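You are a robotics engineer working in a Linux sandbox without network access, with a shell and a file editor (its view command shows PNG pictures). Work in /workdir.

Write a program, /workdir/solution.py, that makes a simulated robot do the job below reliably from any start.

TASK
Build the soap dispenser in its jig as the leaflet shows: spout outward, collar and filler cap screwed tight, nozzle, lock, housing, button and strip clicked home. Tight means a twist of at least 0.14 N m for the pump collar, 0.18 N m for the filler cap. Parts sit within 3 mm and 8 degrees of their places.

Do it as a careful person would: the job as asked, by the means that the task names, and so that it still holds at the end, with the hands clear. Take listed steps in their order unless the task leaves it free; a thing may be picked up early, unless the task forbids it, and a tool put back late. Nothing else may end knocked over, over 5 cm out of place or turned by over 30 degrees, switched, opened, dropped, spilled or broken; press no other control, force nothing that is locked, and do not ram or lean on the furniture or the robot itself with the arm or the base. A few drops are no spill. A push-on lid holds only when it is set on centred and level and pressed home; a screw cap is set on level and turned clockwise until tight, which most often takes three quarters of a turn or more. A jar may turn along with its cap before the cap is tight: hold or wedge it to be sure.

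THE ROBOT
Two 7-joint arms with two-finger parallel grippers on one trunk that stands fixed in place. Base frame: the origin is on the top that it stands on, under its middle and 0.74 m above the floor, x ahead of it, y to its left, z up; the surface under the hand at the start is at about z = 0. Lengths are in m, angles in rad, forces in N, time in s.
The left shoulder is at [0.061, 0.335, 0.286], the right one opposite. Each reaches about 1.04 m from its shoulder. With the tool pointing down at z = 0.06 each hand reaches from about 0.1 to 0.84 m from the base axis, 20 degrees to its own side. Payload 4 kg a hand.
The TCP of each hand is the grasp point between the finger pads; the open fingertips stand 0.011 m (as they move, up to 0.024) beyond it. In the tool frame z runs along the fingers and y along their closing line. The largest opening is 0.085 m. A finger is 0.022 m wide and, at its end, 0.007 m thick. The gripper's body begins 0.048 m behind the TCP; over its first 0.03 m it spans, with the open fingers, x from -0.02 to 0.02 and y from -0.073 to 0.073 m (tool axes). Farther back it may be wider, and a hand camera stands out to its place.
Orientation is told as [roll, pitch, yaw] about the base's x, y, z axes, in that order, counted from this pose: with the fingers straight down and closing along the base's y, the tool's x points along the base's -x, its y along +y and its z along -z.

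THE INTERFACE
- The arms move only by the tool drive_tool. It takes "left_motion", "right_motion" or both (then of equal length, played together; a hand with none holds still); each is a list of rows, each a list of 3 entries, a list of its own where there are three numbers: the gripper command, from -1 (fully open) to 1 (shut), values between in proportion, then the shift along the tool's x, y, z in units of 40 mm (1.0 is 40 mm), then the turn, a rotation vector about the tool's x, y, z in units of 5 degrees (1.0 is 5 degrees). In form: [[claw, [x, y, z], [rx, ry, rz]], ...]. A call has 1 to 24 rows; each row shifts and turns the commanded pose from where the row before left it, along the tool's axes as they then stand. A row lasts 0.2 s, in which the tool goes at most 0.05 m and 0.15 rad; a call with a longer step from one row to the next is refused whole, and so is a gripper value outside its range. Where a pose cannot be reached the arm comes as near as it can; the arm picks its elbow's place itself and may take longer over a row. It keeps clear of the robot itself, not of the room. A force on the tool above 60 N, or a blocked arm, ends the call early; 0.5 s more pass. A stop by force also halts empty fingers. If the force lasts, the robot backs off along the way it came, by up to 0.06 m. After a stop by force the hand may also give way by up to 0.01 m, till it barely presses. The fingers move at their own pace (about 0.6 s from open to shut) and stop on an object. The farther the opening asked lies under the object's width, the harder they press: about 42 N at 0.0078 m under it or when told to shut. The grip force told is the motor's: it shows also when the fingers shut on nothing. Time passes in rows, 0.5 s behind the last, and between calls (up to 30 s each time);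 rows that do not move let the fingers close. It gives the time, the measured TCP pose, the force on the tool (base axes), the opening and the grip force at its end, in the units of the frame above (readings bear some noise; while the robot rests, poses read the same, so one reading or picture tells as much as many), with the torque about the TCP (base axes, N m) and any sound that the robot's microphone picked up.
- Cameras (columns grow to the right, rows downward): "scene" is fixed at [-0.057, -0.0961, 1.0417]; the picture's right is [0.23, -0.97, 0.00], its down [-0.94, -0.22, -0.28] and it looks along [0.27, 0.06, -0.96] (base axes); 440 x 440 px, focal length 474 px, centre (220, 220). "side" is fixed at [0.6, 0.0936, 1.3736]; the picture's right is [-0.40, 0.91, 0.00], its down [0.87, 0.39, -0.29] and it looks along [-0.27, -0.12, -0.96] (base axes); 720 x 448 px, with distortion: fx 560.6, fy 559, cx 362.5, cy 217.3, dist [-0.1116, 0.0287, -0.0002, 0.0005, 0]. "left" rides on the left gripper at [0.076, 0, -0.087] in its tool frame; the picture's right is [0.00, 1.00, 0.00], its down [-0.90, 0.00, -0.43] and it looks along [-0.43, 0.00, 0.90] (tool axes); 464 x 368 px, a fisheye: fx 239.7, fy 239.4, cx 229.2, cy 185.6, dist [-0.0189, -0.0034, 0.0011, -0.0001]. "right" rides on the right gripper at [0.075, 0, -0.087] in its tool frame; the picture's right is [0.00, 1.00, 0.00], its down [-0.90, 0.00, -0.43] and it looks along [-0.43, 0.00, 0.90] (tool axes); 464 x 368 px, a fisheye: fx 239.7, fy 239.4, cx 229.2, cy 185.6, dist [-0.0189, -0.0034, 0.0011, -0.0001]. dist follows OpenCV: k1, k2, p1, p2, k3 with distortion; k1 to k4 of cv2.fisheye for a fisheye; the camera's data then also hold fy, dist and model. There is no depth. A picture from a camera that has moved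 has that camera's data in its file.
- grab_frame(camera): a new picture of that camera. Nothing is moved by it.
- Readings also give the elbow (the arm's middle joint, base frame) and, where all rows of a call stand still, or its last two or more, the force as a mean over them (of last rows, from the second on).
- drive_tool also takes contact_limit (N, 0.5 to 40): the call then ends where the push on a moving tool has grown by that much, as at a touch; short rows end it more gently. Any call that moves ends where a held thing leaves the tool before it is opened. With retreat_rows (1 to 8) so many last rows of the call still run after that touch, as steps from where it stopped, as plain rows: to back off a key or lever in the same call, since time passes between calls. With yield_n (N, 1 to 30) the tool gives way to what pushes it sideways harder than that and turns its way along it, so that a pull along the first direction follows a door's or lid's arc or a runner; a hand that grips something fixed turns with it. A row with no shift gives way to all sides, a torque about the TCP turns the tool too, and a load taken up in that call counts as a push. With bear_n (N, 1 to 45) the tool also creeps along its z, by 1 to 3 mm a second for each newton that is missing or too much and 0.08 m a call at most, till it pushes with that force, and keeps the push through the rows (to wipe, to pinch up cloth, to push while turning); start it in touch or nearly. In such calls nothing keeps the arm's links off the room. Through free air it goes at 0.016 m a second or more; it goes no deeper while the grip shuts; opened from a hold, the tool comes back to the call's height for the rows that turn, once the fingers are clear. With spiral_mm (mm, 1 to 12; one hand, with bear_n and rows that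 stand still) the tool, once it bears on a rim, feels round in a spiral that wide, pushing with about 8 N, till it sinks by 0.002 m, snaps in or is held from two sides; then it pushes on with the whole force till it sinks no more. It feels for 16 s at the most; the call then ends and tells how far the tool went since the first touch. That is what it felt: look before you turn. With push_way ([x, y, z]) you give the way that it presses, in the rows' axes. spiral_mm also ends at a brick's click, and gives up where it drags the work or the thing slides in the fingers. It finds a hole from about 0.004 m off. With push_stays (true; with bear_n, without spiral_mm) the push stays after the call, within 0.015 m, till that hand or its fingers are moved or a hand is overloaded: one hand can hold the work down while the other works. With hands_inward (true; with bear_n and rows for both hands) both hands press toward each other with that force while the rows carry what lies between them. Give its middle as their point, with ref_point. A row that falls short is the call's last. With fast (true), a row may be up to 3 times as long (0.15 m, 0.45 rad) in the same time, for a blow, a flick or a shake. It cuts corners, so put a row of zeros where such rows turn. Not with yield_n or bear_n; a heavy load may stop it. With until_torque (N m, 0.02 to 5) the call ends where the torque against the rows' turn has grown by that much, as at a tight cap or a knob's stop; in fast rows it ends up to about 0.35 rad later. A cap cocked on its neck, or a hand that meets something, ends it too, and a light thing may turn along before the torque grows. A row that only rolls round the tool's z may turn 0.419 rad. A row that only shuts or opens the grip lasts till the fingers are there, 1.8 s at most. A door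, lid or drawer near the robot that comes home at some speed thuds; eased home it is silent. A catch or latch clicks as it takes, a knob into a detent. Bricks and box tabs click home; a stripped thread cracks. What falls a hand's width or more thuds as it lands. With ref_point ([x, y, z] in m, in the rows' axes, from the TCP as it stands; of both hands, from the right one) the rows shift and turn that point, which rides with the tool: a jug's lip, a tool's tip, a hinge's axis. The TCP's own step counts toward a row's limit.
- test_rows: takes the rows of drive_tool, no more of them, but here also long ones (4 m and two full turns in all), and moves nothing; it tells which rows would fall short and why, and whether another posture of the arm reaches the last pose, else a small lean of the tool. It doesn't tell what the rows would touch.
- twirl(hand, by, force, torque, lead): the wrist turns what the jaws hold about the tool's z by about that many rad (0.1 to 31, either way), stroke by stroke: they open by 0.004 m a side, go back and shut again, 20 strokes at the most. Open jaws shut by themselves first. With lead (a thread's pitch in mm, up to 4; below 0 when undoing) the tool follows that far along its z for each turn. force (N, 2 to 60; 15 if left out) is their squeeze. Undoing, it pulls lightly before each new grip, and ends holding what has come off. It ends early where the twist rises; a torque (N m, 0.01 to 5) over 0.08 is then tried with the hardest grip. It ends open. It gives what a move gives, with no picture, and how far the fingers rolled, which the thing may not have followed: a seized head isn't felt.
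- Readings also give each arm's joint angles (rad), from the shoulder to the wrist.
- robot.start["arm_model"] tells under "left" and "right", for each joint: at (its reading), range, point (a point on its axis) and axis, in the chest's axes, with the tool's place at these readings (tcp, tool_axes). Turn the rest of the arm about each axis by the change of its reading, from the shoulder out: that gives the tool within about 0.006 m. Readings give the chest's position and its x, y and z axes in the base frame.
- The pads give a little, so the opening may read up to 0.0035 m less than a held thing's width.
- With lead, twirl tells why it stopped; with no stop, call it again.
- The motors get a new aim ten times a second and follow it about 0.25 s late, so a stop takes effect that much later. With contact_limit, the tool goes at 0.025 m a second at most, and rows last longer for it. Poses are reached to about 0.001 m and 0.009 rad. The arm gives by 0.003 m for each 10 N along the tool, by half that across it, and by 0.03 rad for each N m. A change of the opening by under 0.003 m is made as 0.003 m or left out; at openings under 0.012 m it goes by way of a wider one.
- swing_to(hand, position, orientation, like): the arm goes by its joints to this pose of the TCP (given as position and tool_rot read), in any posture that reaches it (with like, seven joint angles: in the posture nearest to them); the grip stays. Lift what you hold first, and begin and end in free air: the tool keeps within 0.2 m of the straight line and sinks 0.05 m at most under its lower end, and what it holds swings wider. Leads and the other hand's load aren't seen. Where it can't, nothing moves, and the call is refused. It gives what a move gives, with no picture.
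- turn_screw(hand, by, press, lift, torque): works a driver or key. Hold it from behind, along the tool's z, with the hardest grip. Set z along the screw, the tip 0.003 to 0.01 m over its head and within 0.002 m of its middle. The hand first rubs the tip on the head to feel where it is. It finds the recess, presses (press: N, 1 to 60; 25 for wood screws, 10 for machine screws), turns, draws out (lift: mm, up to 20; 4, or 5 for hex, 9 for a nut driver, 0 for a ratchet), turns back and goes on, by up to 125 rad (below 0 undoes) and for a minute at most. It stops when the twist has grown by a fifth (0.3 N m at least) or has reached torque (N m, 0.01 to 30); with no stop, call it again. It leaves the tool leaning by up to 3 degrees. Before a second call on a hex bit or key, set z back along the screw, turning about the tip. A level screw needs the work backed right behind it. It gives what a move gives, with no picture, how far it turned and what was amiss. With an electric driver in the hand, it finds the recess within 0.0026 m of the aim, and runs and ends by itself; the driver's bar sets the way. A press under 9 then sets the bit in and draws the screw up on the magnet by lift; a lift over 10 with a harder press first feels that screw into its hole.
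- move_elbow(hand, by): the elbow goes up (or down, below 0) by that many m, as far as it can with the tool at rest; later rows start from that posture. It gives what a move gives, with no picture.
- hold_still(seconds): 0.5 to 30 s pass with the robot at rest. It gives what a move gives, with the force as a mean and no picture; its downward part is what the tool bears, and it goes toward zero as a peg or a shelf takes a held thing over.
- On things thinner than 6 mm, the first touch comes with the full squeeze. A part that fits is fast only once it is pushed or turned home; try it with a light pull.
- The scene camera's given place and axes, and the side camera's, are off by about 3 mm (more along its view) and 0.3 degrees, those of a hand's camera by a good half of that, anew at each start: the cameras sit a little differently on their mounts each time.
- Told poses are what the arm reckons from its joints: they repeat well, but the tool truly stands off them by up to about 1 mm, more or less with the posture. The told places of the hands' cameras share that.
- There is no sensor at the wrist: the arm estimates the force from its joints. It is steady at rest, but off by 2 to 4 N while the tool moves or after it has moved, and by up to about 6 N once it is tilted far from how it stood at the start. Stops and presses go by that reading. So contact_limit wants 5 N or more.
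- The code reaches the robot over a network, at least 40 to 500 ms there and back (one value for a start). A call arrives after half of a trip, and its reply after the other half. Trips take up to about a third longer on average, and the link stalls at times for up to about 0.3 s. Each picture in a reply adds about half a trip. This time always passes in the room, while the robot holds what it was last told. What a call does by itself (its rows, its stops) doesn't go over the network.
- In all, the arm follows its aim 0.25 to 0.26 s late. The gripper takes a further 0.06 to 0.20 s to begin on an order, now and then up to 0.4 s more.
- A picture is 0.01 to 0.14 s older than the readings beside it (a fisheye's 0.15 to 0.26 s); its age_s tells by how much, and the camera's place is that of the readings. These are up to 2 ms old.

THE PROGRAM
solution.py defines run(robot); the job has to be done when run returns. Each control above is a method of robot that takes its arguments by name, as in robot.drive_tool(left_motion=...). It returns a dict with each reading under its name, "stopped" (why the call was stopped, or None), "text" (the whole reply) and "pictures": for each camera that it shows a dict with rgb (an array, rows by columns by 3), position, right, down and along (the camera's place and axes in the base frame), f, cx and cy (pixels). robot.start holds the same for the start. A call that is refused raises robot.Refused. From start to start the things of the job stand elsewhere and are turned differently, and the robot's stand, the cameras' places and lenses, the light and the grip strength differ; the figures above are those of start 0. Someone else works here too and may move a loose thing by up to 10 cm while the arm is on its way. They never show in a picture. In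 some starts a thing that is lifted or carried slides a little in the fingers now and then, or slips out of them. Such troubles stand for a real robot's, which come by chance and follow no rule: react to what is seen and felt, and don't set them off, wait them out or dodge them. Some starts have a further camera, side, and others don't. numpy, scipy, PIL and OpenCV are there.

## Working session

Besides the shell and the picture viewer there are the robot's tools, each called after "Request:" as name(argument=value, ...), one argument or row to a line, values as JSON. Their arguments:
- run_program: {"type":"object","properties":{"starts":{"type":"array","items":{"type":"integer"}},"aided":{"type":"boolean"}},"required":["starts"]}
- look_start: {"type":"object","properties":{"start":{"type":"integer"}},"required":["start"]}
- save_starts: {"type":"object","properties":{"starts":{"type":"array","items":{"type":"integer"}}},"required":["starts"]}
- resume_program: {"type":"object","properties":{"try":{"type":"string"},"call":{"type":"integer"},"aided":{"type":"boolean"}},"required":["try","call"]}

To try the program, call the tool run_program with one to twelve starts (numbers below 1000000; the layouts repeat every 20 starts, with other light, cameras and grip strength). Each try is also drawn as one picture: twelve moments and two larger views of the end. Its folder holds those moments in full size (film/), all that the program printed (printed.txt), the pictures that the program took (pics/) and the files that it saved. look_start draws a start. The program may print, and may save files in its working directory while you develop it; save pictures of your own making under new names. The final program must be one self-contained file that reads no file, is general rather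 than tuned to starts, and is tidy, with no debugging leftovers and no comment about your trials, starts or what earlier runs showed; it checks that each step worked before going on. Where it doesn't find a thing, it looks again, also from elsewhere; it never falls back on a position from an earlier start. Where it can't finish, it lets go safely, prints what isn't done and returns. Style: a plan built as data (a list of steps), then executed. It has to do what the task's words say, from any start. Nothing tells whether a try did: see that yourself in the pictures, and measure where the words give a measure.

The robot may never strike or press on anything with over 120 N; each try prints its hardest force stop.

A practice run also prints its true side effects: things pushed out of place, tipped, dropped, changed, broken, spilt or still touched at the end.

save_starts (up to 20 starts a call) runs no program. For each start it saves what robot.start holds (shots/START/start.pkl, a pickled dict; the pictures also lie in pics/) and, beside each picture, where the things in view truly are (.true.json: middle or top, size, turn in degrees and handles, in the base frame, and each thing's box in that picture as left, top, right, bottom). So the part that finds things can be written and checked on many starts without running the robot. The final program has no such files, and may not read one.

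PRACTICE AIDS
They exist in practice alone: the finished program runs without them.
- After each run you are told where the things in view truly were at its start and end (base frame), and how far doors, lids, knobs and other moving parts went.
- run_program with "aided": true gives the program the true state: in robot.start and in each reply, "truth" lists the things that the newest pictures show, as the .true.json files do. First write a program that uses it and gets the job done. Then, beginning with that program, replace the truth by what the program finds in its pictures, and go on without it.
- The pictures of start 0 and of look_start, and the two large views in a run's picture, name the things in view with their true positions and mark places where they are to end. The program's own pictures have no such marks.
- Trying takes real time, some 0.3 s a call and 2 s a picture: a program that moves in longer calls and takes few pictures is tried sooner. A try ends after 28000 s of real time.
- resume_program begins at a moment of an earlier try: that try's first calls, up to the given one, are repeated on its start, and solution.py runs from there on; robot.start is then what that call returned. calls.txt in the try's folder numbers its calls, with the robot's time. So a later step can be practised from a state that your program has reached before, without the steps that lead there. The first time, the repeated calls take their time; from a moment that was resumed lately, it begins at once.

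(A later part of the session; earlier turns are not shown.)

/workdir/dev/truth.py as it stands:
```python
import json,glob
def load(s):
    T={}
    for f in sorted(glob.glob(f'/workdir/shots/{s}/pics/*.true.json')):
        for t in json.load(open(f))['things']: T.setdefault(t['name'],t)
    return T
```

```bash
cd /workdir && sed -n 1,78p dev/e6.py | tail -5; cat dev/e7.py; for r in 014 015 016 017; do echo "--- $r"; grep -v "^   >" runs/${r}_start18/log.txt | grep -E "==|^    +[0-9-]|twirl|tight|bear|in [0-9-]" | cut -c1-420 | head -24; done; grep -h "twirl" runs/01[5-7]*/calls.txt | cut -c1-200; grep -h "twirl" runs/01[5-7]*/log.txt | cut -c1-300
```

```text
    n='check valve'; a,P=pick(s,n,0.008,0.015,ANY,lambda y:ANY,(0,70.3,54)); settle(s,a,n,P,0,-13,False); leave(s,a,n,0.02)
    n='pump spring'; a,P=pick(s,n,0.016,0.015,ANY,lambda y:ANY,(0,70.3,54),grip=0.014); settle(s,a,n,P,0,-13,False); leave(s,a,n,0.026)
    n='blue piston'; a,P=pick(s,n,0.008,0.026,ANY,lambda y:ANY,(0,70.3,54)); settle(s,a,n,P,0,-16,False); leave(s,a,n,0.02)
    n='pump collar'; a,P=pick(s,n,0.033,0.003,ANY,lambda y:ANY,(0,70.3,54)); settle(s,a,n,P,28,-10,False); bear(s,a,P,8)
    s.rig.call('twirl',hand=a.hand,by=12,force=20,torque=0.2,lead=2.5); a.aim=a.pose; st(a,'twirl %.1f'%((a.pose.p[2]-P.p[2])/MM)); leave(s,a,n,0.046); tr(s,'blue piston','pump body')
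def run(robot):
    s=begin(robot); h,n=HAND_,NAME_; a=s.arms[h]; a.claw=1-2*0.05/0.085
    s.snap(h); tr(s,n,BASE_)
    for tq in (0.2,0.25,0.3,0.35,0.4,0.5,0.6,0.8,1.0):
        r=s.rig.call('twirl',hand=h,by=1.5,force=20,torque=tq,lead=2.0); s.snap(h); log(tq); tr(s,n,BASE_)
        if 'crack' in r['text']: break
--- 014
== soap nozzle left 0.0186 -169.0 90.0
    10:9.7(-0,0,0) 8:8.6(-0,1,1) 6:7.0(-1,1,4) 4:5.8(-1,1,5) 2:5.1(-2,2,7) 0:4.0(-2,2,11) -2:0.7(-2,1,7)
== pump body left 0.0198 160.0 90.0
    14:14.4(-0,-0,0) 12:11.5(-0,-0,-0) 10:9.3(-0,-0,-0) 8:8.5(-0,-0,0) 6:5.8(-0,0,0) 4:3.3(-1,-0,-0) 2:2.6(-2,1,3) 0:2.4(-3,1,8) -2:2.4(-3,2,12)
== check valve right 0.0199 -135.0 -120.0
    1:1.3(0,0,-0) -1:-0.8(-0,1,-0) -3:-3.0(0,1,-1) -5:-5.1(0,0,-0) -7:-7.1(0,0,-1) -9:-9.5(0,0,-1) -11:-11.8(-0,0,-1) -13:-13.5(-0,0,-0)
== pump spring left 0.02 180.0 150.0
    1:1.2(0,0,0) -1:-1.0(0,0,0) -3:-3.4(1,0,-0) -5:-5.7(1,1,-0) -7:-7.1(2,1,-0) -9:-9.4(2,0,-0) -11:-11.7(2,1,-0) -13:-13.9(2,1,-0)
== blue piston left 0.02 165.0 150.0
    1:0.8(1,-0,1) -1:-1.5(1,-0,1) -3:-2.6(0,0,1) -5:-4.8(0,0,1) -7:-6.9(1,0,1) -9:-9.1(0,0,1) -11:-10.7(0,0,2) -13:-11.0(-0,1,5) -15:-11.1(0,1,10)
== pump collar right 0.0199 -105.0 -120.0
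    29:28.9(-0,0,-0) 27:26.7(1,0,-0) 25:24.7(0,0,-0) 23:22.4(0,1,-0) 21:20.4(0,2,-1) 19:18.2(-0,2,-1) 17:16.2(-0,1,-0) 15:14.3(-0,1,0) 13:12.0(-1,1,0) 11:9.8(-1,1,1) 9:7.5(-1,1,0) 7:6.6(-0,1,-0) 5:4.2(-1,0,-0) 3:2.2(-1,0,-0) 1:-0.0(-1,1,-0) -1:-2.2(0,2,-0) -3:-4.4(-0,1,-0) -5:-5.1(-0,0,2) -7:-5.2(-1,-0,6) -9:-5.3(-0,0,9)
   twirl -7.4 [-0.1 70.8 72.9] [ 0.  -0.5 92.4] F [-0.3 -0.7  0. ] Tq [ 0.14  0.   -0.17] w 0.0487
--- 015
   twirl -8.0 [-0.3 70.8 72.3] [ -0.7  -0.2 113.8] F [ 1.2 -0.9  0.3] Tq [ 0.06  0.26 -0.07] w 0.0508
== pump housing left 0.0199 -171.0 90.0
    26:26.2(-0,-1,0) 24:23.6(-0,-1,0) 22:22.3(0,0,1) 20:19.5(0,-0,1) 18:17.2(-0,-0,1) 16:15.9(-0,-1,1) 14:13.1(-0,-1,0) 12:10.8(0,-2,0) 10:9.6(-0,-2,0) 8:6.8(0,-2,0) 6:4.5(-0,-2,-0) 4:3.6(0,-2,-0) 2:1.7(0,-2,1) 0:1.6(-1,-1,7) -2:1.5(-2,-0,12) -4:1.4(-1,0,16) -6:1.4(-3,1,19) -8:0.2(-4,2,23)
== push button right 0.0199 -105.0 -90.0
    13:12.7(-0,-0,0) 11:11.4(-0,-0,1) 9:8.4(0,-1,1) 7:7.3(0,-0,1) 5:4.5(0,-1,0) 3:3.4(0,-0,0) 1:1.4(1,0,1) -1:1.0(-0,0,4) -3:-0.3(-1,0,6)
== soap tank right 0.0187 -101.0 -90.0
    15:14.5(0,1,0) 13:13.1(1,1,0) 11:10.1(0,1,-0) 9:8.9(0,1,-1) 7:5.9(0,1,-1) 5:4.8(-0,1,0) 3:2.0(-1,1,-1) 1:0.6(-0,0,-1) -1:-0.2(-1,0,4) -3:-0.2(-1,1,6) -5:-0.2(-3,-0,12)
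--- 016
== front strip right 0.019 146.0 -90.0
    8:8.8(0,-0,-1) 6:5.8(0,-1,0) 4:4.3(0,0,2) 2:4.3(0,1,5) 0:1.1(1,-0,4) -2:1.0(0,-2,8) -4:1.0(-1,-2,12) -6:0.8(0,-3,15) -8:0.7(-0,-2,19) -10:-0.4(-1,-4,22)
== filler sieve left 0.02 150.0 90.0
    15:14.4(0,-0,1) 13:13.2(-0,-0,1) 11:11.2(-0,-0,0) 9:8.4(-1,-0,-0) 7:6.4(-0,-0,-0) 5:4.3(-1,-0,0) 3:2.3(-1,-0,0) 1:0.4(-1,0,0) -1:0.3(-1,1,4) -3:0.2(-1,2,8)
== filler cap left 0.0199 105.0 90.0
    17:16.9(-0,1,0) 15:14.7(0,1,-0) 13:12.4(-0,1,-0) 11:10.2(-0,1,-0) 9:8.6(0,1,-1) 7:6.3(0,0,-1) 5:6.2(-0,1,4) 3:6.1(0,2,8)
   twirl 4.2 [  1.9 -73.6 105.2] [  0.1  -0.1 -57.3] F [-0.3 -0.3  0.1] Tq [-0.1  -0.28 -0.15] w 0.0536
   twirl 3.5 [  0.4 -73.2 104.5] [-0.4 -0.3 74. ] F [-0.2 -1.3  1.5] Tq [ 0.24 -0.06 -0.18] w 0.0531
--- 017
262 391.5 s twirl
263 432.8 s twirl
262 391.5 s twirl
263 432.8 s twirl
465 814.4 s twirl
467 851.2 s twirl
262 391.5 s twirl
263 432.8 s twirl
265 444.9 s twirl
267 456.8 s twirl
269 468.8 s twirl
271 481.5 s twirl
273 493.2 s twirl
275 515.1 s twirl
277 529.1 s twirl
279 551.3 s twirl
281 566.1 s twirl
   > twirl 432.8 fingers rolled: 6.493 | strokes: 4 | stopped: the twist at the wrist rose to the torque asked for
   twirl -8.0 [-0.3 70.8 72.3] [ -0.7  -0.2 113.8] F [ 1.2 -0.9  0.3] Tq [ 0.06  0.26 -0.07] w 0.0508
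   > twirl 814.4 fingers rolled: 12.008 | strokes: 5
   twirl 4.2 [  1.9 -73.6 105.2] [  0.1  -0.1 -57.3] F [-0.3 -0.3  0.1] Tq [-0.1  -0.28 -0.15] w 0.0536
   > twirl 851.2 fingers rolled: 3.718 | strokes: 4 | stopped: the twist at the wrist rose to the torque asked for
   twirl 3.5 [  0.4 -73.2 104.5] [-0.4 -0.3 74. ] F [-0.2 -1.3  1.5] Tq [ 0.24 -0.06 -0.18] w 0.0531
   > twirl 444.9 fingers rolled: 0.052 | strokes: 2 | stopped: the twist at the wrist rose to the torque asked for
   > twirl 456.8 fingers rolled: 0.035 | strokes: 2 | stopped: the twist at the wrist rose to the torque asked for
   > twirl 468.8 fingers rolled: 0.052 | strokes: 2 | stopped: the twist at the wrist rose to the torque asked for
   > twirl 481.5 fingers rolled: 0.192 | strokes: 2 | stopped: the twist at the wrist rose to the torque asked for
   > twirl 493.2 fingers rolled: 0.035 | strokes: 2 | stopped: the twist at the wrist rose to the torque asked for
   > twirl 515.1 fingers rolled: 0.559 | strokes: 2 | stopped: the twist at the wrist rose to the torque asked for
   > twirl 529.1 fingers rolled: 0.506 | strokes: 2 | stopped: the twist at the wrist rose to the torque asked for
   > twirl 551.3 fingers rolled: 1.501 | strokes: 2
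   > twirl 566.1 fingers rolled: 1.501 | strokes: 2
```

```bash
cd /workdir && python3 - <<'E'
import sys; sys.path.insert(0,'dev')
from truth import load
for s in range(20):
    T=load(s); print(s,len(T),T.get('back plate',{}).get('centre'),T.get('leaflet',{}).get('centre'),T.get('leaflet',{}).get('yaw'))
E
```

```text
0 16 [0.366, -0.07, 0.024] [0.641, -0.152, 0.133] -90.0
1 16 [0.416, -0.02, 0.024] [0.691, 0.007, 0.133] -92.0
2 16 None [0.64, -0.02, 0.133] -90.0
3 16 None [0.643, -0.095, 0.133] -91.0
4 16 [0.416, 0.08, 0.024] [0.699, 0.063, 0.133] -89.0
5 16 [0.266, 0.03, 0.024] [0.48, -0.081, 0.133] -103.0
6 16 None [0.529, -0.06, 0.133] -87.0
7 16 [0.416, 0.03, 0.024] None None
8 16 None [0.587, 0.013, 0.133] -90.0
9 16 None [0.576, -0.028, 0.133] -93.0
10 16 [0.416, 0.03, 0.024] [0.669, 0.096, 0.133] -90.0
11 16 [0.416, -0.02, 0.024] [0.683, 0.032, 0.133] -91.0
12 16 [0.366, 0.13, 0.024] [0.631, 0.15, 0.133] -89.0
13 16 [0.416, 0.08, 0.024] [0.688, 0.099, 0.133] -90.0
14 16 [0.416, 0.08, 0.024] None None
15 16 [0.366, 0.08, 0.024] [0.643, 0.059, 0.133] -90.0
16 16 None None None
17 16 [0.416, 0.08, 0.024] None None
18 16 [0.366, 0.03, 0.024] [0.642, 0.058, 0.133] -89.0
19 16 None [0.695, -0.018, 0.133] -89.0
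```

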